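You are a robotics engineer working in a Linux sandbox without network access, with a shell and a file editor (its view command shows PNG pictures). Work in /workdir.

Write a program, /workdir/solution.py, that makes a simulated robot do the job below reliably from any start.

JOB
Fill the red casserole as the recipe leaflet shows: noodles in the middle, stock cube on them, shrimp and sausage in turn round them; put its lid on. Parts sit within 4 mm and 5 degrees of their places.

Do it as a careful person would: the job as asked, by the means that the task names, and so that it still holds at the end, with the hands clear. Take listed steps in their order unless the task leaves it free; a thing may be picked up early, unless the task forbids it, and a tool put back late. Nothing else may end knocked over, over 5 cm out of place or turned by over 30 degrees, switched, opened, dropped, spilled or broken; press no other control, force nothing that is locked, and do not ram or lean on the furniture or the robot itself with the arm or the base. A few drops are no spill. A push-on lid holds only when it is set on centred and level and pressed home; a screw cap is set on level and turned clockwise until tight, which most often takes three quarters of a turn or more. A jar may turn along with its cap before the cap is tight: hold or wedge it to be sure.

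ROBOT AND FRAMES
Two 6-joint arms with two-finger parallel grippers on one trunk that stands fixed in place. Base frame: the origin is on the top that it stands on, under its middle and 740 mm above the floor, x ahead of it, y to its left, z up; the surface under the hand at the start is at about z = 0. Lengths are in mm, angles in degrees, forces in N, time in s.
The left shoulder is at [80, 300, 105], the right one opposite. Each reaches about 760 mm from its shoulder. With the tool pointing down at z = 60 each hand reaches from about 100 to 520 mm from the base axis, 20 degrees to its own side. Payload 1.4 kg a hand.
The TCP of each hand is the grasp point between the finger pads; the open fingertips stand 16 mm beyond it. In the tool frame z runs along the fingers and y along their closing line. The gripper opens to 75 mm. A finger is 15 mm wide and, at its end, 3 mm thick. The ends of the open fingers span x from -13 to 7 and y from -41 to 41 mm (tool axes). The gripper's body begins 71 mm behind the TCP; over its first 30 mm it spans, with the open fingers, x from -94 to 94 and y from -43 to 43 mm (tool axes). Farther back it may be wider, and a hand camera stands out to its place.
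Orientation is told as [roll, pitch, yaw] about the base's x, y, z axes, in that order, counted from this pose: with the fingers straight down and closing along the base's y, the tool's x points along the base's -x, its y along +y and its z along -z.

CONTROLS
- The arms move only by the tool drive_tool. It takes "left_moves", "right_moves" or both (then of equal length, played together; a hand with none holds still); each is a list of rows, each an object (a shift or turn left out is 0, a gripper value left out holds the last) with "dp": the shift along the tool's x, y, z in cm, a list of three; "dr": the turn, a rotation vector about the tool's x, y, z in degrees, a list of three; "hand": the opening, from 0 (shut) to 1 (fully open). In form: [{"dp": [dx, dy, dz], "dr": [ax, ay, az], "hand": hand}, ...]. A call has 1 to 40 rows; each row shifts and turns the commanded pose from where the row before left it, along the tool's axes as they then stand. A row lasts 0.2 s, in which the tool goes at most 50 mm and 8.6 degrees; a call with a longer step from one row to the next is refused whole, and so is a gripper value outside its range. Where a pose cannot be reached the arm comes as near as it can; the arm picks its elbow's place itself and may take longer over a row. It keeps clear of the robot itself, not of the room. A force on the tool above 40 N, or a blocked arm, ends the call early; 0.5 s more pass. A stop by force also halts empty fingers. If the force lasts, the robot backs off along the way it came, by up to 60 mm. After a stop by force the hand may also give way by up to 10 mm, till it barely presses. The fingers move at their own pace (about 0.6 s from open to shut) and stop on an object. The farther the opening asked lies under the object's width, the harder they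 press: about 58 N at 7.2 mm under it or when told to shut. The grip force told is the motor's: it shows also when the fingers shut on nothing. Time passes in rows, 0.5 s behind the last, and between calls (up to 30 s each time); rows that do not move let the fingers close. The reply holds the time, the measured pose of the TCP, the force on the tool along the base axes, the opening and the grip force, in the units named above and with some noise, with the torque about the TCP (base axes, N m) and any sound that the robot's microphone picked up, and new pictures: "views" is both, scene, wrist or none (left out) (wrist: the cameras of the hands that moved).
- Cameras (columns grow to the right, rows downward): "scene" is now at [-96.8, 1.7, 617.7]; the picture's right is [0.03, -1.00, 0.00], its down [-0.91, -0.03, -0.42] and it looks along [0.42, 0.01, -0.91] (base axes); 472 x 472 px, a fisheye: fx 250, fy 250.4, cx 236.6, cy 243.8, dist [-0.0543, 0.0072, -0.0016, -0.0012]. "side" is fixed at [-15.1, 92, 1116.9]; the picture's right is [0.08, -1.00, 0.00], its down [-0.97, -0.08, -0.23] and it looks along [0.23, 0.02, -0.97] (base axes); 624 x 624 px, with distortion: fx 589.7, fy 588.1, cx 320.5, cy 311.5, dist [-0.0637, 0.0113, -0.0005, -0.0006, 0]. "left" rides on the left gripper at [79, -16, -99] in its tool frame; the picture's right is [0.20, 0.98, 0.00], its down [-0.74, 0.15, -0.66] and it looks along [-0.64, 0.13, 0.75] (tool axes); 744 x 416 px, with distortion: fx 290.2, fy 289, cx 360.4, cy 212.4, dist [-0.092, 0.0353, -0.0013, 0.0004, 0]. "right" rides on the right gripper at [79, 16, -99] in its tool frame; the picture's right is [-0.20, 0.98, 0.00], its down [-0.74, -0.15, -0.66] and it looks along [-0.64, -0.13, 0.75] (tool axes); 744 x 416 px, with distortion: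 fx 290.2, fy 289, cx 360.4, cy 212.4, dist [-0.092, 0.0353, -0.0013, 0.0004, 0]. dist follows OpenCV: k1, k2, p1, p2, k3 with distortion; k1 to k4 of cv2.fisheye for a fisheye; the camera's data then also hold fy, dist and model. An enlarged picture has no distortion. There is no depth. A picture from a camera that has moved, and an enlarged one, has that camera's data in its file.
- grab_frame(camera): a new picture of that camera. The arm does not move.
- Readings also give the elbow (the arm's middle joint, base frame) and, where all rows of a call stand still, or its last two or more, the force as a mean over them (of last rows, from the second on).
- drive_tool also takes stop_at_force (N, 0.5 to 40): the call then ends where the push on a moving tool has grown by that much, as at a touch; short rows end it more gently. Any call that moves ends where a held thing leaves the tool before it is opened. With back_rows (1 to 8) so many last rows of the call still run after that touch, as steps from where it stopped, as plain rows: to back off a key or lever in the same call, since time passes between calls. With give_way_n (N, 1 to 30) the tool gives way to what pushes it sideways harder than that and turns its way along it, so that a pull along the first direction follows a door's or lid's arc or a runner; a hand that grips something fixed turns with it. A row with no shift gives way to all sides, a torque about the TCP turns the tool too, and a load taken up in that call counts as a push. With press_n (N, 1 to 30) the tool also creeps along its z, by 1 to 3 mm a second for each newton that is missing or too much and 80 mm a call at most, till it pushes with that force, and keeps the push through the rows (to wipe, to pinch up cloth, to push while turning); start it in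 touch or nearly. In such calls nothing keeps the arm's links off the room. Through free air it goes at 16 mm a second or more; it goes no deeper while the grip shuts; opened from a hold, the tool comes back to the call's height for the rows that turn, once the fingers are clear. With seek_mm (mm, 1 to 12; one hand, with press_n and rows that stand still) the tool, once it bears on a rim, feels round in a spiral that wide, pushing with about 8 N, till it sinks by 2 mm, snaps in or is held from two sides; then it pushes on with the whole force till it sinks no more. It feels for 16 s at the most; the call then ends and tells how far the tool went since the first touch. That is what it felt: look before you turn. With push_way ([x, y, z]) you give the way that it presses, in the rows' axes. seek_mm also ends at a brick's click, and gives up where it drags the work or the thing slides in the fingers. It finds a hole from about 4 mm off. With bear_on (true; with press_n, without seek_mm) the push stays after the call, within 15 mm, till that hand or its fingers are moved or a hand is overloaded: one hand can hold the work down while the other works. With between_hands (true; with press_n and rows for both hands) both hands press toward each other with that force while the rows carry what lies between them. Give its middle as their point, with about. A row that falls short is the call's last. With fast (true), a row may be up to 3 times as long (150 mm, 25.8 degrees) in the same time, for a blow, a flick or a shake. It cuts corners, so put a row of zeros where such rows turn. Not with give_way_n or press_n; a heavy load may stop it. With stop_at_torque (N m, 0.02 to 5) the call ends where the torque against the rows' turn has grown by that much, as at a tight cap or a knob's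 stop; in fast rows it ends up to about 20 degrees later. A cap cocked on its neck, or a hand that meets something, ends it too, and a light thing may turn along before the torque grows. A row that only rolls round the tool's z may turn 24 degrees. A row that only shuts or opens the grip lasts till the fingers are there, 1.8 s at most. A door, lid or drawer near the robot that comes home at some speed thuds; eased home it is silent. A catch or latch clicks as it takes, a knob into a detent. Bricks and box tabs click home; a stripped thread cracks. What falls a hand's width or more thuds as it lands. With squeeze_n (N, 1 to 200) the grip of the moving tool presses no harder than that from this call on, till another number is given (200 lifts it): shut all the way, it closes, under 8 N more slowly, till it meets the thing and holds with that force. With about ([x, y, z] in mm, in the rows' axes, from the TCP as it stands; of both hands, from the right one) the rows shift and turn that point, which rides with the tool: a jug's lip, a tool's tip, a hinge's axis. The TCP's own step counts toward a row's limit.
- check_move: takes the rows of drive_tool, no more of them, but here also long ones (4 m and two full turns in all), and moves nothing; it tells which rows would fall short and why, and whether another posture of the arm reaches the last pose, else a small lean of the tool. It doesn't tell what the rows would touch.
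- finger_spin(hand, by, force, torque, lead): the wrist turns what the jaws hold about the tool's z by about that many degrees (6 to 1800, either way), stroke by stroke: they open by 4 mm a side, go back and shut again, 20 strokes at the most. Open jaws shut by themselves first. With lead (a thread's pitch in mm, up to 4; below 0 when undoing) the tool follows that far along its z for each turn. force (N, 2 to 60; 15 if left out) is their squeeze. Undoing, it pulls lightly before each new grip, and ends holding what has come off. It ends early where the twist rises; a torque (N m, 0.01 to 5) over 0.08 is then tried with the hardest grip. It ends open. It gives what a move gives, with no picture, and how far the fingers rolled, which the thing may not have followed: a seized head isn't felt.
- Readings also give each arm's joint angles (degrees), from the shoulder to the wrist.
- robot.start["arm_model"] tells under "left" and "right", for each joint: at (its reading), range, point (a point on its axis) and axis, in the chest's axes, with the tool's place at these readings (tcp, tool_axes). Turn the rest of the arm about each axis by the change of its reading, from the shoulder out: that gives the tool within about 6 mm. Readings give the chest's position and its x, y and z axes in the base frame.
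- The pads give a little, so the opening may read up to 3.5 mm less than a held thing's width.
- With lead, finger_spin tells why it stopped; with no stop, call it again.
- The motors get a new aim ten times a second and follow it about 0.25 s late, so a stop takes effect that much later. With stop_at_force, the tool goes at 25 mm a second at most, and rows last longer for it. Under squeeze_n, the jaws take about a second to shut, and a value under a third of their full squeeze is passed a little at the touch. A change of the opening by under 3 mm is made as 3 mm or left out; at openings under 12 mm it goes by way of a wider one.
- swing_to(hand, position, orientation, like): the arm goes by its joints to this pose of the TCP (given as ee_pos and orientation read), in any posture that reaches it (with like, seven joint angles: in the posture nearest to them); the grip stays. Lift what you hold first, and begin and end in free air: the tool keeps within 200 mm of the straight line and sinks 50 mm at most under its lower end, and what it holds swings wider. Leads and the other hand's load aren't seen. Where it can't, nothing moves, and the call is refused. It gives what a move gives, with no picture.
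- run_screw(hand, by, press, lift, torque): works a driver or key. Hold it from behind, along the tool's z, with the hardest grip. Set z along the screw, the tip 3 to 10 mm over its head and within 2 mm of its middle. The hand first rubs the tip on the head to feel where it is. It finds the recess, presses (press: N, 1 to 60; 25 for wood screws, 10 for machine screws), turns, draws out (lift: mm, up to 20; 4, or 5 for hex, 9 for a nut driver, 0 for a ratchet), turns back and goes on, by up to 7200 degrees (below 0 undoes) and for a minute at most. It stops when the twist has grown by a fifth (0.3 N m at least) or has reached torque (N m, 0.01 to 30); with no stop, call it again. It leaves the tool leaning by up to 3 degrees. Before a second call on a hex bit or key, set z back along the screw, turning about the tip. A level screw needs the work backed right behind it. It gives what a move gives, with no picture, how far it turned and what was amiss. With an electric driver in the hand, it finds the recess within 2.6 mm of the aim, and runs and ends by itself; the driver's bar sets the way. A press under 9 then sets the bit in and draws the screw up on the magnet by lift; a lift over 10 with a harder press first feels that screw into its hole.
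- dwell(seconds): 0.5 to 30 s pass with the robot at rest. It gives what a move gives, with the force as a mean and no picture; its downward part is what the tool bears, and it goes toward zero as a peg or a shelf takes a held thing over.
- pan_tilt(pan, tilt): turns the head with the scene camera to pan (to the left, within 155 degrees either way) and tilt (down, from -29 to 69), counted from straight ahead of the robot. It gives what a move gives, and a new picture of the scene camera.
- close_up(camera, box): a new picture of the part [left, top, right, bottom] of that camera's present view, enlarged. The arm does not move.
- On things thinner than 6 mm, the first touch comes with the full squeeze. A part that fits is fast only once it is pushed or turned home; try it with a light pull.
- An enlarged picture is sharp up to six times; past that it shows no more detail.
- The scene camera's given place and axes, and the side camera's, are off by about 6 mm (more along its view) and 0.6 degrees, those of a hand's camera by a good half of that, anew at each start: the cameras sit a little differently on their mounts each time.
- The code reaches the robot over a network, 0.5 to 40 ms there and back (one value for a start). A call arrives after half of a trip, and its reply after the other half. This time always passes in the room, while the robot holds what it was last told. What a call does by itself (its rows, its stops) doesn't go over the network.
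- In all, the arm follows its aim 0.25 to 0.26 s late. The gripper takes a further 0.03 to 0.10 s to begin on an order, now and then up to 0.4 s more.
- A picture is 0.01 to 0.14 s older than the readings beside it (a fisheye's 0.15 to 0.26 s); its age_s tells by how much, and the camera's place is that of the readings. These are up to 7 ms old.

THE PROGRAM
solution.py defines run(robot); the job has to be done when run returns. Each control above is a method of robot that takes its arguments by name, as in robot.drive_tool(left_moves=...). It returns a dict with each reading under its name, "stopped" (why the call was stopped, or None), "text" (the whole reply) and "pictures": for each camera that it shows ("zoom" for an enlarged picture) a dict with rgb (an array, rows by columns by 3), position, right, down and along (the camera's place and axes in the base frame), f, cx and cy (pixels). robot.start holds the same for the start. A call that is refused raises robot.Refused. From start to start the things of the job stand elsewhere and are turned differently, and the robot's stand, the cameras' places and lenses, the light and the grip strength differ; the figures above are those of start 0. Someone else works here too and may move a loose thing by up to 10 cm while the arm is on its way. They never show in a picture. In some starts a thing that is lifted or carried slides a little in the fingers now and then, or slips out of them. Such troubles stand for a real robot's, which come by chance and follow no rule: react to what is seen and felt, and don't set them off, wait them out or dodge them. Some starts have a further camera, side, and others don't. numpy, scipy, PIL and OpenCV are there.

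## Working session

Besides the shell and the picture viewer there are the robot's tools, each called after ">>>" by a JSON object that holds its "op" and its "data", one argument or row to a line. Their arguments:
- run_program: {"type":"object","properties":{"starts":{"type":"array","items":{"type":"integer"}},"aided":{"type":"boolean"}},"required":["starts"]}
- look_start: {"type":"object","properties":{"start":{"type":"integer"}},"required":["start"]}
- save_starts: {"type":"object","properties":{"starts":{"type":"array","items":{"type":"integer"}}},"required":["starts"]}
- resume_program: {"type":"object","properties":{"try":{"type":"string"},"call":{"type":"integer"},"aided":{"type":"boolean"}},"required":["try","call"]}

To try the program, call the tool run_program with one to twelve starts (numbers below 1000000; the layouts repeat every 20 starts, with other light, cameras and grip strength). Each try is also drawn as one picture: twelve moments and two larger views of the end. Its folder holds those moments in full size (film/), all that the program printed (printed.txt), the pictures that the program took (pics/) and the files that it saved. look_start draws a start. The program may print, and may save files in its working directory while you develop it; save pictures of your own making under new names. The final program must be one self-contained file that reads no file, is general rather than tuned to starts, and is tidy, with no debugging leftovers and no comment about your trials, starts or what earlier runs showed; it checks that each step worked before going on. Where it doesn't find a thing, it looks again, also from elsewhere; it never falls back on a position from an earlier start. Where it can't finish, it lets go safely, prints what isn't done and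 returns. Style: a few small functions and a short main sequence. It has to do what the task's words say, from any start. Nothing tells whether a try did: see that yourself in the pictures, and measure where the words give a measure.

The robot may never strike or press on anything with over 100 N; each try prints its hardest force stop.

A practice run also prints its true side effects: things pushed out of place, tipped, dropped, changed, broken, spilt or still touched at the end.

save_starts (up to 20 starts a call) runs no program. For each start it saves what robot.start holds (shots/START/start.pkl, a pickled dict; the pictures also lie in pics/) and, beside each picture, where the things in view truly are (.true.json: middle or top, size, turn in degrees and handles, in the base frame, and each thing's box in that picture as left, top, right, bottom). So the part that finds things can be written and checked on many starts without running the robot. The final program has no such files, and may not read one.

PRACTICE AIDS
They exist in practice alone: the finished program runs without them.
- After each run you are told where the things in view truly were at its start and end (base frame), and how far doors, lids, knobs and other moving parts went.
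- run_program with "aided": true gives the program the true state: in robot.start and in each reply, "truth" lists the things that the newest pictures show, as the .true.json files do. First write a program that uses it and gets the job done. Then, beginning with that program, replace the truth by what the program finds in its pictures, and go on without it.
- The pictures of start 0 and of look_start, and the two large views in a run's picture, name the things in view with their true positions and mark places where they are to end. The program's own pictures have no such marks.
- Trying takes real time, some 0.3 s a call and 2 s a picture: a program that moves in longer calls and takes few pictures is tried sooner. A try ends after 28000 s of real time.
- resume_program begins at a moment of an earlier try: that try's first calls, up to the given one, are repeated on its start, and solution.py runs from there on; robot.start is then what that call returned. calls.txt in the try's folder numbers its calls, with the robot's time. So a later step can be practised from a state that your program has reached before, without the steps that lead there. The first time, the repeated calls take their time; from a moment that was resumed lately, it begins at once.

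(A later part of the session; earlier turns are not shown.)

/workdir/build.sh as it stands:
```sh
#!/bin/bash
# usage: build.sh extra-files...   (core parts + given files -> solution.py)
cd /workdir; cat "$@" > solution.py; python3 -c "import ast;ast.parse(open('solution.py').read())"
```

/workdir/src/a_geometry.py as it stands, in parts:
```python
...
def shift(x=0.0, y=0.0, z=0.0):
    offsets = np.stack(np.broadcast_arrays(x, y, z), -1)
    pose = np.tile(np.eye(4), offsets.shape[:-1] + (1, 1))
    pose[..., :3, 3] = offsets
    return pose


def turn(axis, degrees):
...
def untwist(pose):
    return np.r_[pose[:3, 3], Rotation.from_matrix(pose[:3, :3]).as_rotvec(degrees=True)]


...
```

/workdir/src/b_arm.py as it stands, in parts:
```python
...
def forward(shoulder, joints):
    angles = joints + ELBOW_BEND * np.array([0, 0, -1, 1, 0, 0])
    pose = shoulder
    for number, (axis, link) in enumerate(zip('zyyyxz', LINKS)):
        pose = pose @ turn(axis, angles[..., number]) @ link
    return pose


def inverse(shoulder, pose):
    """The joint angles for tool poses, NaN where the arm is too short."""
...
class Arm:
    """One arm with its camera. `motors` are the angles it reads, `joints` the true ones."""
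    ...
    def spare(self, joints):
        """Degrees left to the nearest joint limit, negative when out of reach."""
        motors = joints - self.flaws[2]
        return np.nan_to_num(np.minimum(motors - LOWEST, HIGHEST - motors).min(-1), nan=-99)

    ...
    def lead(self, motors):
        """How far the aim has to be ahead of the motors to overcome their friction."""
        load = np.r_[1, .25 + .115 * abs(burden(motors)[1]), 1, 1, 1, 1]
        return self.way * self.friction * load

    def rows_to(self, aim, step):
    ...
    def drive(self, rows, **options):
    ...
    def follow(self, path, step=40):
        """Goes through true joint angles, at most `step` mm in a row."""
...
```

View /workdir/v/a.png

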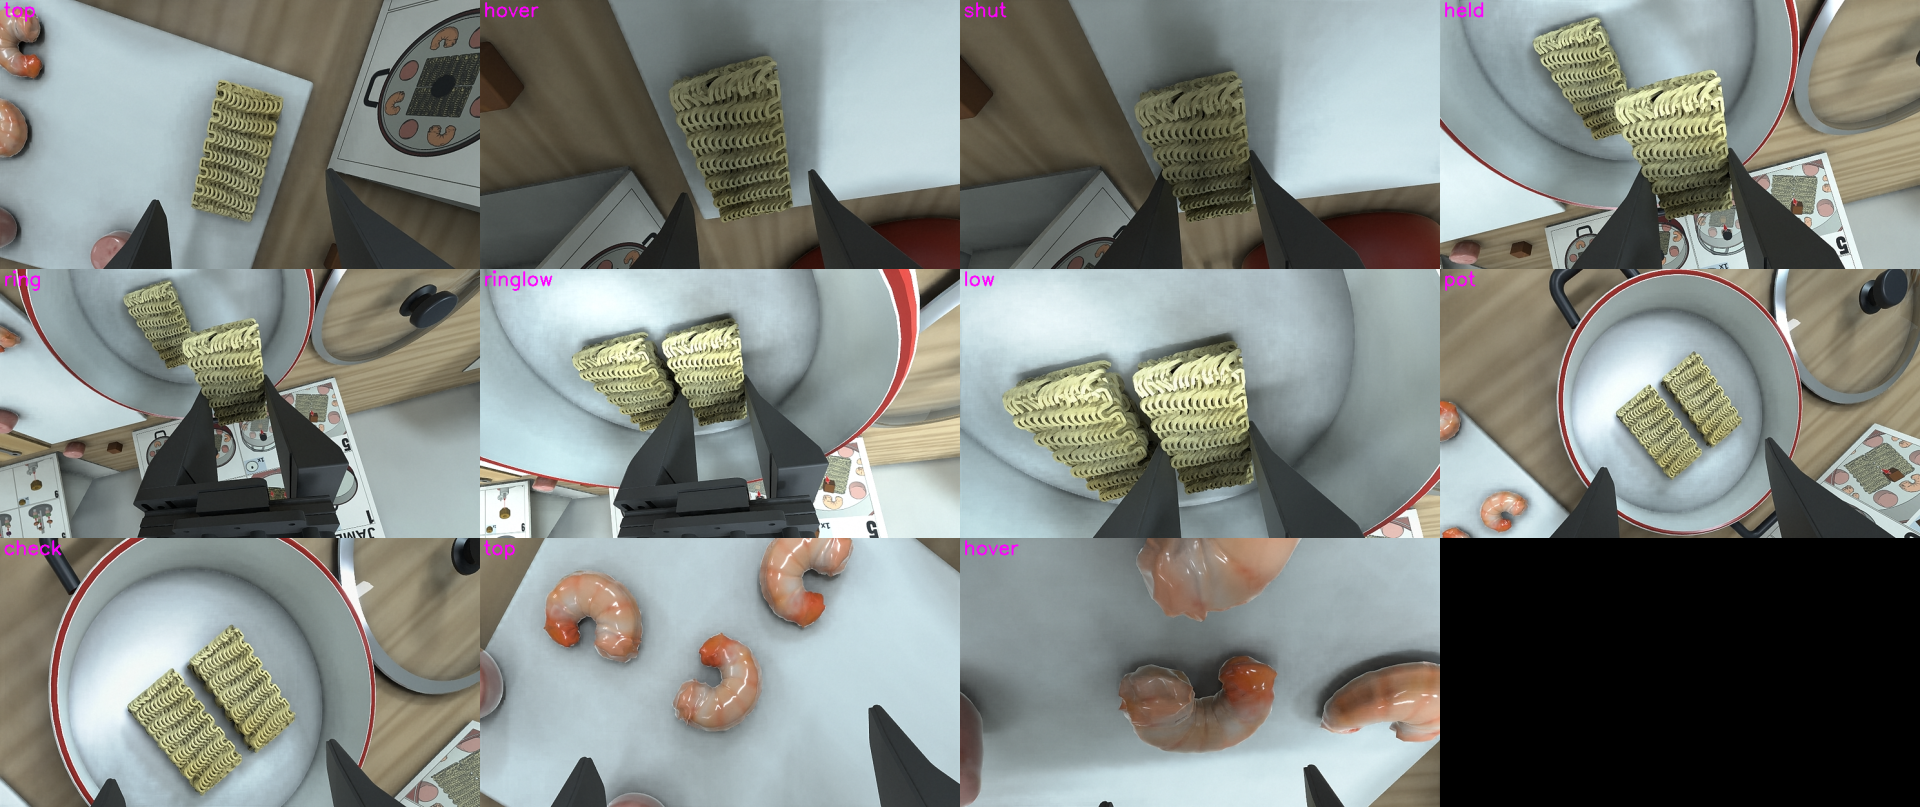

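```bash
cd /workdir; cat > x_fine.py <<'E'

import pickle,time
def run(robot):
    arms=[Arm(robot,n) for n in('left','right')];rng=np.random.default_rng(1);log=[];probes=[]
    for a in arms: a.follow([np.array([0,-25,80,80,0,0.]),np.array([30*a.side,-25,80,80,0,0.])])
    a=arms[1];t0=time.time()
    # self-collision probes
    a.follow([np.array([30,-10,90,80,0,0.])])
    while len(probes)<150:
        r,az=rng.uniform(90,230),rng.uniform(10,100)
        T=shift(60,-300,0)@turn('z',az)@shift(r,0,rng.uniform(20,140))@turn('z',rng.uniform(-110,110))@turn('y',180-rng.uniform(-30,35))
        if len(probes)%3==0: T=shift(rng.uniform(50,150),rng.uniform(-160,0),rng.uniform(20,140))@turn('z',70+rng.uniform(-110,110))@turn('y',180-rng.uniform(-30,35))
        q=inverse(a.origin,T)
        if a.spare(q)<1: continue
        q1=np.r_[q[0]*.5+15,a.aim[1:4],q[4:]]
        P=forward(a.origin,np.vstack([np.linspace(a.aim,q1,3),np.linspace(q1,q,4)[1:]]))
        mv=[untwist(m) for m in inv(P[:-1])@P[1:]]
        rep=robot.check_move(right_moves=[dict(dp=list(m[:3]/10),dr=list(m[3:])) for m in mv])
        probes.append((q,rep['text']))
    print('probe time',time.time()-t0);t0=time.time()
    a.follow([np.array([-30,-25,80,80,0,0.])])
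    a=arms[0]
    for r,tilt in((220,0),(330,10),(430,25)):
        q0=inverse(a.origin,shift(60,300,0)@turn('z',-50)@shift(r,0,135)@turn('y',180-tilt)@turn('z',30))
        a.follow([q0])
        for i in range(45):
            way=np.where(rng.random(6)<.3,-a.way,a.way);way=np.where(np.abs(a.motors-q0)>2,np.sign(q0-a.motors),way);way[way==0]=1
            d=way*rng.choice([.1,.2,.4,.8],6);before=a.motors;old=a.way;a.way=way
            rows=a.rows_to(before+d+a.lead(before),40)
            a.drive(rows+[{}]*(i%2))
            log.append(dict(r=r,old=old,way=way,d=d,before=before,aim=a.aim,after=a.motors,lead=a.lead(before),i=i))
    print('fine time',time.time()-t0)
    pickle.dump(dict(log=log,probes=probes),open('log.pkl','wb'))
E
./build.sh src/a_geometry.py src/b_arm.py x_fine.py
```

```text
(no output)
```

>>> {"op": "run_program", "data": {
  "starts": [14],
  "aided": true
}}

```text
start 14: the program ran to its end; ended at 134 s after 292 calls; force stops 0; side effects: none; picture: runs/015_start14/film.png
truly, at the start (base frame, mm): red casserole middle [298.0, 47.0, 34.0], turned -93.0 degrees; boiled shrimp middle [165.0, -205.0, 11.0], turned 83.0 degrees; smoked sausage chunk middle [161.0, -289.0, 18.0], turned 154.0 degrees; boiled shrimp middle [525.0, -275.0, 7.0], turned 177.0 degrees; smoked sausage chunk middle [258.0, -275.0, 23.0], turned 10.0 degrees; boiled shrimp middle [274.0, -131.0, 16.0], turned 90.0 degrees; smoked sausage chunk middle [340.0, -265.0, 23.0], turned 10.0 degrees; boiled shrimp middle [282.0, -196.0, 16.0], turned -127.0 degrees; smoked sausage chunk middle [406.0, -265.0, 23.0], turned 60.0 degrees; half noodle block middle [354.0, -158.0, 21.0], turned -3.0 degrees; half noodle block middle [436.0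, -158.0, 21.0], turned 3.0 degrees; stock cube middle [561.0, -211.0, 10.0], turned 48.0 degrees; casserole lid middle [341.0, 298.0, 29.0], turned -89.0 degrees; three-armed spreader middle [419.0, -385.0, 14.0], turned -90.0 degrees; green pepper square middle [327.0, -354.0, 11.0], turned -90.0 degrees; small wooden board middle [326.0, -385.0, 3.0], turned -90.0 degrees
truly, at the end (base frame, mm): red casserole middle [298.0, 47.0, 34.0], turned -93.0 degrees; boiled shrimp middle [165.0, -205.0, 11.0], turned 83.0 degrees; smoked sausage chunk middle [161.0, -289.0, 18.0], turned 154.0 degrees; boiled shrimp middle [525.0, -275.0, 7.0], turned 177.0 degrees; smoked sausage chunk middle [258.0, -275.0, 23.0], turned 10.0 degrees; boiled shrimp middle [274.0, -131.0, 16.0], turned 90.0 degrees; smoked sausage chunk middle [340.0, -265.0, 23.0], turned 10.0 degrees; boiled shrimp middle [282.0, -196.0, 16.0], turned -127.0 degrees; smoked sausage chunk middle [406.0, -265.0, 23.0], turned 60.0 degrees; half noodle block middle [354.0, -158.0, 21.0], turned -3.0 degrees; half noodle block middle [436.0, -158.0, 21.0], turned 3.0 degrees; stock cube middle [561.0, -211.0, 10.0], turned 48.0 degrees; casserole lid middle [341.0, 298.0, 29.0], turned -89.0 degrees; white prep board middle [326.0, -193.0, 5.0], turned -90.0 degrees; recipe leaflet middle [597.0, 53.0, 133.0], turned -90.0 degrees; sausage round middle [203.0, -416.0, 17.0], turned -90.0 degrees
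probe time 22.153541326522827
fine time 86.84832453727722
```

```bash
cd /workdir; cat build.sh; cat src/a_geometry.py src/b_arm.py
```

```text
#!/bin/bash
# usage: build.sh extra-files...   (core parts + given files -> solution.py)
cd /workdir; cat "$@" > solution.py; python3 -c "import ast;ast.parse(open('solution.py').read())"
"""Fills the red casserole as its recipe leaflet shows, then puts the lid on.

Lengths are in mm and angles in degrees. A pose is a 4 x 4 matrix in the base frame.
"""
from dataclasses import dataclass
from itertools import product

import cv2
import numpy as np
from numpy.linalg import inv, norm
from scipy.optimize import least_squares
from scipy.spatial.transform import Rotation


class Trouble(Exception):
    """A step did not work."""


# ---------------------------------------------------------------- poses

def shift(x=0.0, y=0.0, z=0.0):
    offsets = np.stack(np.broadcast_arrays(x, y, z), -1)
    pose = np.tile(np.eye(4), offsets.shape[:-1] + (1, 1))
    pose[..., :3, 3] = offsets
    return pose


def turn(axis, degrees):
    angle = np.radians(degrees)
    i, j = ('xyz'.index(axis) + 1) % 3, ('xyz'.index(axis) + 2) % 3
    pose = np.tile(np.eye(4), np.shape(angle) + (1, 1))
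    pose[..., i, i] = pose[..., j, j] = np.cos(angle)
    pose[..., j, i], pose[..., i, j] = np.sin(angle), -np.sin(angle)
    return pose


def twist(numbers):
    """The pose of a shift and a rotation vector."""
    pose = shift(*numbers[:3])
    pose[:3, :3] = Rotation.from_rotvec(numbers[3:], degrees=True).as_matrix()
    return pose


def untwist(pose):
    return np.r_[pose[:3, 3], Rotation.from_matrix(pose[:3, :3]).as_rotvec(degrees=True)]


def apply(pose, points):
    return np.asarray(points) @ np.swapaxes(pose[..., :3, :3], -1, -2) + pose[..., None, :3, 3]


def heading(pose):
    return np.degrees(np.arctan2(pose[1, 0], pose[0, 0]))


def slant(pose):
    return np.degrees(np.arccos(np.clip(pose[..., 2, 2], -1, 1)))


def grid(*axes):
    return np.array(list(product(*axes)), float)


def circle(radius, z=0.0, count=24):
    angle = np.linspace(0, 2 * np.pi, count, endpoint=False)
    return np.c_[radius * np.cos(angle), radius * np.sin(angle), np.full(count, z)]


# ---------------------------------------------------------------- cameras

class View:
    """An enlarged picture, which has no distortion, and the pose of its camera."""

    def __init__(self, picture, pose):
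        self.rgb = picture['rgb'].astype(np.float32)
        self.focal, self.centre = picture['f'], np.array([picture['cx'], picture['cy']])
        self.pose = pose

    def pixels(self, points):
        local = (points - self.pose[:3, 3]) @ self.pose[:3, :3]
        return local[..., :2] / np.maximum(local[..., 2:], 1) * self.focal + self.centre

    def rays(self, pixels):
        """Directions in the camera's own axes."""
        return np.c_[(pixels - self.centre) / self.focal, np.ones(len(pixels))]

    def sample(self, image, points):
        """The image at a two-dimensional array of points, NaN outside it."""
        pixels = self.pixels(points).astype(np.float32)
        return cv2.remap(image, pixels, None, cv2.INTER_LINEAR, borderValue=(np.nan,) * 3)


def camera_pose(picture):
    pose = shift(*picture['position'])
    pose[:3, :3] = Rotation.from_matrix(np.c_[picture['right'], picture['down'], picture['along']]).as_matrix()
    return pose


def close_up(robot, name, pose, points):
    """A picture that just holds the points, or the whole view if there are none."""
    lens = robot.start['pictures'][name]
    size = np.array(lens['rgb'].shape[1::-1])
    low, high = np.zeros(2), size
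    if points is not None:
        local = apply(inv(pose), points)
        aside = norm(local[:, :2], axis=1)
        angle = np.minimum(np.arctan2(aside, local[:, 2]), 1.1)
        out = angle if lens.get('model') == 'fisheye' else np.tan(angle)
        out = out * (1 + lens['dist'][0] * out ** 2 + lens['dist'][1] * out ** 4)
        pixels = local[:, :2] * (lens['f'] * out / aside)[:, None] + [lens['cx'], lens['cy']]
        low, high = np.clip(pixels.min(0), 0, size - 60), np.clip(pixels.max(0), 60, size)
    return robot.close_up(camera=name, box=[int(side) for side in np.r_[low, high]])['pictures']['zoom']


# ---------------------------------------------------------------- arms

UPPER_ARM, FOREARM, WRIST, ELBOW_BEND = 264.0, 252.2, 74.0, 13.76
LINKS = [shift(x=20), shift(z=UPPER_ARM), shift(z=FOREARM), shift(z=WRIST), shift(), shift(44, 0, 166.3)]
LOWEST = np.array([-130, -80, 22, -85, -82, -114])
HIGHEST = np.array([130, 110, 168, 86, 82, 114])
DOWN = turn('y', 180)

# How an arm differs from its readings: what is expected, and how far off that may be.
FLAWS = np.array([[0, 0, 0, 0, -.8, 0],                      # shoulder mount
                  [0, 0, 0, 0, 0, 0],                        # camera mount
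                  [0, 0, 0, 0, 0, 0],                        # joint offsets
                  [0, .04, .1, .3, .85, 0],                  # sag per N m
                  [.21, .05, .03, .08, .11, .04]])           # slack in the gears
FLAW_SPREAD = np.array([[12, 12, 6, .5, .5, .1], [2, 2, 2.5, .3, .3, .3], [2, 1.5, 1.5, 2.5, 2, 4],
                        [1e-3, .03, .06, .15, .2, 1e-3], [.04, .03, .02, .04, .05, .03]])


def forward(shoulder, joints):
    angles = joints + ELBOW_BEND * np.array([0, 0, -1, 1, 0, 0])
    pose = shoulder
    for number, (axis, link) in enumerate(zip('zyyyxz', LINKS)):
        pose = pose @ turn(axis, angles[..., number]) @ link
    return pose


def inverse(shoulder, pose):
    """The joint angles for tool poses, NaN where the arm is too short."""
    wrist = inv(shoulder) @ pose @ inv(LINKS[5])
    swing = np.degrees(np.arctan2(wrist[..., 1, 3], wrist[..., 0, 3]))
    wrist = turn('z', -swing) @ wrist
    pitch = np.arctan2(wrist[..., 0, 2], wrist[..., 2, 2]) % (2 * np.pi)
    out = wrist[..., 0, 3] - LINKS[0][0, 3] - WRIST * np.sin(pitch)
    up = wrist[..., 2, 3] - WRIST * np.cos(pitch)
    with np.errstate(invalid='ignore'):
        bend = np.arccos((out ** 2 + up ** 2 - UPPER_ARM ** 2 - FOREARM ** 2) / (2 * UPPER_ARM * FOREARM))
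    upper = np.arctan2(out, up) - np.arctan2(FOREARM * np.sin(bend), UPPER_ARM + FOREARM * np.cos(bend))
    elbow = bend + np.radians(ELBOW_BEND)
    lean = -np.arcsin(np.clip(wrist[..., 1, 2], -1, 1))
    roll = np.arctan2(wrist[..., 1, 0], wrist[..., 1, 1])
    return np.degrees(np.stack([np.radians(swing), upper, elbow, pitch - upper - elbow, lean, roll], -1))


def burden(joints):
    """The arm's weight on each joint, in N m."""
    upper, fore, wrist, lean = np.sin(np.radians([joints[1], joints[1:3].sum() - ELBOW_BEND,
                                                  joints[1:4].sum(), joints[4]]))
    return np.r_[0, np.cumsum([1.6 * wrist, 5 * fore, 8.5 * upper])[::-1], -.6 * lean, 0]


class Arm:
    """One arm with its camera. `motors` are the angles it reads, `joints` the true ones."""

    def __init__(self, robot, name):
        self.robot, self.name = robot, name
        self.side = 1 if name == 'left' else -1
        self.origin = shift(60, 300 * self.side, 105)
        self.flaws = FLAWS.copy()
        self.read(robot.start)
        self.mount = inv(forward(self.origin, self.motors)) @ camera_pose(robot.start['pictures'][name])
        self.aim = self.motors
        self.friction, self.bias = np.array([.45, 1.3, 1, 1.1, 1, 1]), np.zeros(6)
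        self.way, self.turned_at, self.play_then = np.zeros(6), self.motors, np.zeros(6)

    def read(self, reply):
        pose = shift(*reply[self.name + '_ee_pos'])
        pose[:3, :3] = Rotation.from_euler('xyz', reply[self.name + '_orientation'], degrees=True).as_matrix()
        self.motors = inverse(self.origin, pose @ DOWN)
        self.opening = reply[self.name + '_opening']

    def play(self, motors):
        """Where each joint is within its slack, from -1 to 1."""
        return np.clip(self.play_then - (motors - self.turned_at) / np.maximum(self.flaws[4], .01), -1, 1)

    def true_joints(self, motors, play):
        return motors + self.flaws[2] + self.flaws[3] * burden(motors) + self.flaws[4] * play

    def camera_at(self, motors, play):
        return forward(self.shoulder, self.true_joints(motors, play)) @ self.lens

    @property
    def shoulder(self):
        return self.origin @ twist(self.flaws[0])

    @property
    def lens(self):
        return self.mount @ twist(self.flaws[1])

    @property
    def joints(self):
        return self.true_joints(self.motors, self.play(self.motors))

    @property
    def pose(self):
        return forward(self.shoulder, self.joints)

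    def spare(self, joints):
        """Degrees left to the nearest joint limit, negative when out of reach."""
        motors = joints - self.flaws[2]
        return np.nan_to_num(np.minimum(motors - LOWEST, HIGHEST - motors).min(-1), nan=-99)

    def look(self, points=None):
        picture = close_up(self.robot, self.name, self.pose @ self.lens, points)
        self.motors = inverse(self.origin, camera_pose(picture) @ inv(self.mount))
        view = View(picture, self.pose @ self.lens)
        view.posture = self.motors, self.play(self.motors)
        return view

    def lead(self, motors):
        """How far the aim has to be ahead of the motors to overcome their friction."""
        load = np.r_[1, .25 + .115 * abs(burden(motors)[1]), 1, 1, 1, 1]
        return self.way * self.friction * load

    def rows_to(self, aim, step):
        span = aim - self.aim
        lengths = np.abs(span) @ np.array([11, 11, 9, 4.3, 3, .8]), np.abs(span).sum()
        for count in range(1, int(max(lengths[0] / step, lengths[1] / 8)) + 2):
            poses = forward(self.origin, self.aim + span * np.linspace(0, 1, count + 1)[:, None])
            moves = np.array([untwist(move) for move in inv(poses[:-1]) @ poses[1:]])
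            if norm(moves[:, :3], axis=1).max() <= step and norm(moves[:, 3:], axis=1).max() <= 8:
                break
        self.aim = aim
        return [{'dp': list(move[:3] / 10), 'dr': list(move[3:])} for move in moves]

    def drive(self, rows, **options):
        for first in range(0, len(rows), 40):
            reply = self.robot.drive_tool(**{self.name + '_moves': rows[first:first + 40]}, **options)
            self.read(reply)
            if reply['stopped'] or 'short' in reply['text']:
                print(reply['text'][:300], '|', reply['text'][-500:], self.aim.round(1), self.motors.round(1))  # DEBUG
                self.aim, self.way, self.bias = self.motors, np.zeros(6), np.zeros(6)
                raise Trouble(f"the {self.name} arm was stopped: {reply['stopped'] or 'it fell short'}")

    def follow(self, path, step=40):
        """Goes through true joint angles, at most `step` mm in a row."""
        rows, motors, way_before = [], self.motors, self.way
        for joints in path:
            change = joints - self.true_joints(motors, self.play(motors))
            way = np.where(np.abs(change) > .05, np.sign(change), self.way)
            turning = way != self.way
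            if turning.any():
                self.play_then = np.where(turning, self.play(motors), self.play_then)
                self.turned_at, self.way = np.where(turning, motors, self.turned_at), way
                rows += self.rows_to(motors + self.bias + self.lead(motors), 40)
            wanted = joints - (self.true_joints(joints, -way) - joints)
            motors = np.where(np.abs(change) > .05, wanted, motors)
            rows += self.rows_to(motors + self.bias + self.lead(motors), step)
        self.drive(rows + [{}] * (2 if step > 15 else 0))
        surplus = self.aim - self.motors - self.bias - self.lead(self.motors)
        self.friction = np.clip(self.friction + .12 * surplus * self.way * (self.way == -way_before), .2, 2.5)
        self.bias = np.clip(self.aim - self.motors - self.lead(self.motors), -1.5, 1.5)

    def line(self, pose, step=12):
        """Goes straight to a tool pose."""
        start = self.pose
        move = untwist(inv(start) @ pose)
        shares = np.linspace(0, 1, int(norm(move[:3]) / 12) + 2)[1:]
        path = inverse(self.shoulder, np.array([start @ twist(move * share) for share in shares]))
        if self.spare(path).min() < -2:
            raise Trouble(f'the {self.name} arm cannot reach')
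        self.follow(path, step)

    def settle(self, pose, within=.8, tries=5):
        """Steps toward a tool pose until it is there; gives the distance left."""
        for _ in range(tries):
            self.line(pose)
            miss = untwist(inv(pose) @ self.pose)
            if norm(miss[:3]) < within and norm(miss[3:]) < within:
                break
        return norm(miss[:3])

    def grip(self, opening, **options):
        self.drive([{'hand': opening / 75}], **options)
```

```bash
cd /workdir; cat src/c_casserole.py src/d_things.py
```

```text
# ---------------------------------------------------------------- the casserole
# Its own frame: the origin under its middle, x to the right and y along the handles, as on the leaflet.

RIM_RADIUS, RIM_Z, FLOOR_Z = 110.0, 68.0, 4.0
HANDLE_Z = 56.0


def handle_marks():
    """Points on the middle line of the two handles, and the level direction across it."""
    legs = [([side * (31 - .13 * (out - 118)), end * out, HANDLE_Z], [side, .13 * end, 0])
            for end, side, out in product((1, -1), (1, -1), range(120, 136, 3))]
    return np.array(legs).transpose(1, 0, 2)


def ridges(view, image, points, across, width, reach, contrast):
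    """Finds a bright line of the image near each point; gives which were found, and their rays."""
    offsets = np.arange(-reach - width, reach + width + .1, .25)
    side = int(width * 4)
    profiles = view.sample(image, points[:, None] + across[:, None] * offsets[:, None])
    height = np.nan_to_num(profiles[:, side:-side] - np.maximum(profiles[:, :-2 * side], profiles[:, 2 * side:]))
    found = np.flatnonzero(height.max(1) > contrast)
    window = height[found].argmax(1)[:, None] + np.arange(2 * side + 1)
    bump = profiles[found[:, None], window]
    bump = np.nan_to_num(np.clip(bump - (bump[:, [side]] + bump[:, [0, -1]].max(1)[:, None]) / 2, 0, None))
    middle = (bump * offsets[window]).sum(1) / bump.sum(1)
    return found, view.rays(view.pixels(points[found] + across[found] * middle[:, None]))


def rim_image(view):
    rgb = cv2.GaussianBlur(view.rgb, (0, 0), .7)
    return (rgb[..., 0] - rgb[..., 1:].mean(2)) / (rgb.sum(2) + 30)


def handle_image(view):
    return -np.log(cv2.GaussianBlur(view.rgb, (0, 0), .7)[..., 0].clip(45))


def sight_marks(view, pot, reach):
    """The rim's red line and the black handles: points, directions along them, and the rays that show them."""
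    marks = []
    for image, (points, across), width, contrast in (
            (rim_image(view), (circle(RIM_RADIUS, RIM_Z, 120), circle(1, 0, 120)), 3.25, .05),
            (handle_image(view), handle_marks(), 10, .35)):
        found, rays = ridges(view, image, apply(pot, points), across @ pot[:3, :3].T, width, reach, contrast)
        marks.append([points[found], np.cross([0, 0, 1], across[found]), rays])
    return np.concatenate(marks, axis=1)


def mark_misses(marks, camera, pot):
    """By how many mm the rays miss their marks."""
    points, along, rays = marks
    local = inv(pot) @ camera
    normals = np.cross(rays @ local[:3, :3].T, along)
    return ((points - local[:3, 3]) * normals).sum(1) / norm(normals, axis=1)


def fit_casserole(view, pot, reach=14):
    """The casserole's pose as this view shows it, and the marks that fit it."""
    spread = np.r_[2 * reach, 2 * reach, 5, 1, 1, 3]
    change = np.zeros(6)
    for reach, scale in ((reach, reach / 6), (8, 1), (4, .4), (3, .3)):
        marks = sight_marks(view, pot @ twist(change), reach)
        change = least_squares(
            lambda x: np.r_[mark_misses(marks, view.pose, pot @ twist(x)) / scale, x / spread],
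            change, loss='cauchy').x
    pot = pot @ twist(change)
    return pot, marks[:, np.abs(mark_misses(marks, view.pose, pot)) < .9]


def calibrate(arm, scene):
    """Learns how the arm differs from its readings, from pictures of the casserole in many postures."""
    views = []
    for joints in calibration_postures(arm, scene):
        travel(arm, scene, joints)
        views.append(arm.look())

    def misses(numbers):
        arm.flaws = FLAWS + numbers.reshape(FLAWS.shape) * FLAW_SPREAD
        return np.concatenate([mark_misses(marks, arm.camera_at(*view.posture), scene.pot)
                               for view, marks in sightings] + [numbers])

    numbers = np.zeros(FLAWS.size)
    for reach in (32, 20, 8):
        for view in views:
            view.pose = arm.camera_at(*view.posture)
        sightings = [(view, fit_casserole(view, scene.pot, reach)[1]) for view in views]
        sightings = [(view, marks) for view, marks in sightings if marks.shape[1] >= 40]
        numbers = least_squares(misses, numbers, loss='cauchy').x
    error = np.abs(misses(numbers))
    print('cal', arm.name, len(sightings), np.percentile(error, [50, 90]).round(2), arm.flaws[:3].round(1).tolist())  # DEBUG
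    if len(sightings) < 6 or np.percentile(error, 75) > 1.2:
        raise Trouble(f'the {arm.name} arm could not be calibrated')


def calibration_postures(arm, scene, count=10):
    """Widely differing postures from which the hand's camera has a good view of the rim."""
    x, y = scene.pot[:2, 3]
    low, high = [150, y - 330, TRAVEL_Z, -10, -20, -105], [x + 80, y + 150, TRAVEL_Z + 50, 45, 20, 105]
    x, y, z, tilt, lean, roll = np.random.default_rng(0).uniform(low, high, (5000, 6)).T
    swing = np.degrees(np.arctan2(y - arm.origin[1, 3], x - arm.origin[0, 3]))
    poses = shift(x, y, z) @ turn('z', swing) @ turn('y', 180 - tilt) @ turn('x', lean) @ turn('z', roll)
    joints = inverse(arm.shoulder, poses)
    cameras = inv(poses @ arm.lens) @ scene.pot
    rim = apply(cameras, circle(RIM_RADIUS, RIM_Z))
    across, down = rim[..., 0] / np.abs(rim[..., 2]), rim[..., 1] / np.abs(rim[..., 2])
    seen = (rim[..., 2] > 0) & (np.abs(across) < 1.2) & (np.abs(down) < .68) & (np.abs(across) > down + .4)
    above = apply(inv(cameras), np.zeros((1, 3)))[:, 0] - [0, 0, RIM_Z]
    good = (arm.spare(joints) > 4) & (seen.mean(1) > .55) & (norm(above[:, :2], axis=1) < 1.6 * above[:, 2])
    joints = joints[good][clearance(arm, scene, poses[good], 75) > 18]
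    if len(joints) < count:
        raise Trouble(f'the {arm.name} arm has no view of the casserole')
    chosen = [0]
    while len(chosen) < count:
        chosen.append(norm((joints[:, None] - joints[chosen]) * [2, 1.5, 1, 1, 1, .5], axis=2).min(1).argmax())
    return sorted(joints[chosen], key=lambda posture: posture[5])


# ---------------------------------------------------------------- the things

@dataclass(eq=False)
class Kind:
    name: str
    half: tuple          # half its size
    rounding: float      # the corner radius of its outline from above
    pieces: list         # point sets whose convex hulls make up its shape
    turns: int           # how often it looks the same in a full turn
    grip_yaws: tuple     # ways in which the fingers may close on it
    tip_gap: float       # how far the fingertips stay above its foot


@dataclass(eq=False)
class Solid:
    """A box with rounded upright edges; a thing of the job also has a kind."""
    pose: np.ndarray
    half: tuple
    rounding: float = 0
    kind: Kind = None

    def distance(self, points):
        local = np.abs(apply(inv(self.pose), points)) - self.half
        corner = local[..., :2] + self.rounding
        side = norm(np.maximum(corner, 0), axis=-1) + np.minimum(corner.max(-1), 0) - self.rounding
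        return np.hypot(np.maximum(side, 0), np.maximum(local[..., 2], 0)) + np.minimum(
            np.maximum(side, local[..., 2]), 0)


def thing(kind, pose):
    return Solid(pose, kind.half, kind.rounding, kind)


def lathe(*rings):
    return np.vstack([circle(radius, z, 36) for radius, z in rings])


def block(half, bevel):
    return np.vstack([grid((1, -1), (1, -1), (1, -1)) * (np.array(half) - bevel * (1 - axis)) for axis in np.eye(3)])


NOODLES = Kind('noodle block', (23, 45, 12), 0, [block((23, 45, 12), 2)], 2, (90,), 6)
SHRIMP = Kind('shrimp', (20.5, 16.5, 7.5), 13, [lathe((1, -7.5), (1, 7.5)) * [20.5, 16.5, 1]], 1,
              (70, 80, 90, 100, 110, -70, -80, -90, -100, -110), 2)
SAUSAGE = Kind('sausage', (16.5, 16.5, 14), 16.5, [lathe((14, -14), (16.5, 0), (14, 14))], 24, (0,), 6)
CUBE = Kind('stock cube', (10.5, 10.5, 9.5), 0, [block((10.5, 10.5, 9.5), .6)], 4, (0,), 4)
KNOB = Kind('lid', (17, 17, 6), 17, [lathe((17, -6), (17, 6))], 24, (0,), -3)

QUARTERS = turn('z', [0, 90, 180, 270])
RECIPE = ([(NOODLES, shift(x, 0, FLOOR_Z + 12)) for x in (23.8, -23.8)]
          + [(SHRIMP, quarter @ shift(-27.3, 76.6, FLOOR_Z + 7.5)) for quarter in QUARTERS]
          + [(SAUSAGE, quarter @ shift(29.3, 71, FLOOR_Z + 14)) for quarter in QUARTERS]
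          + [(CUBE, shift(0, 0, FLOOR_Z + 24 + 9.5))])


def alike(kind):
    """The turns that leave a thing looking the same."""
    return turn('z', np.arange(kind.turns) * 360 / kind.turns)
```

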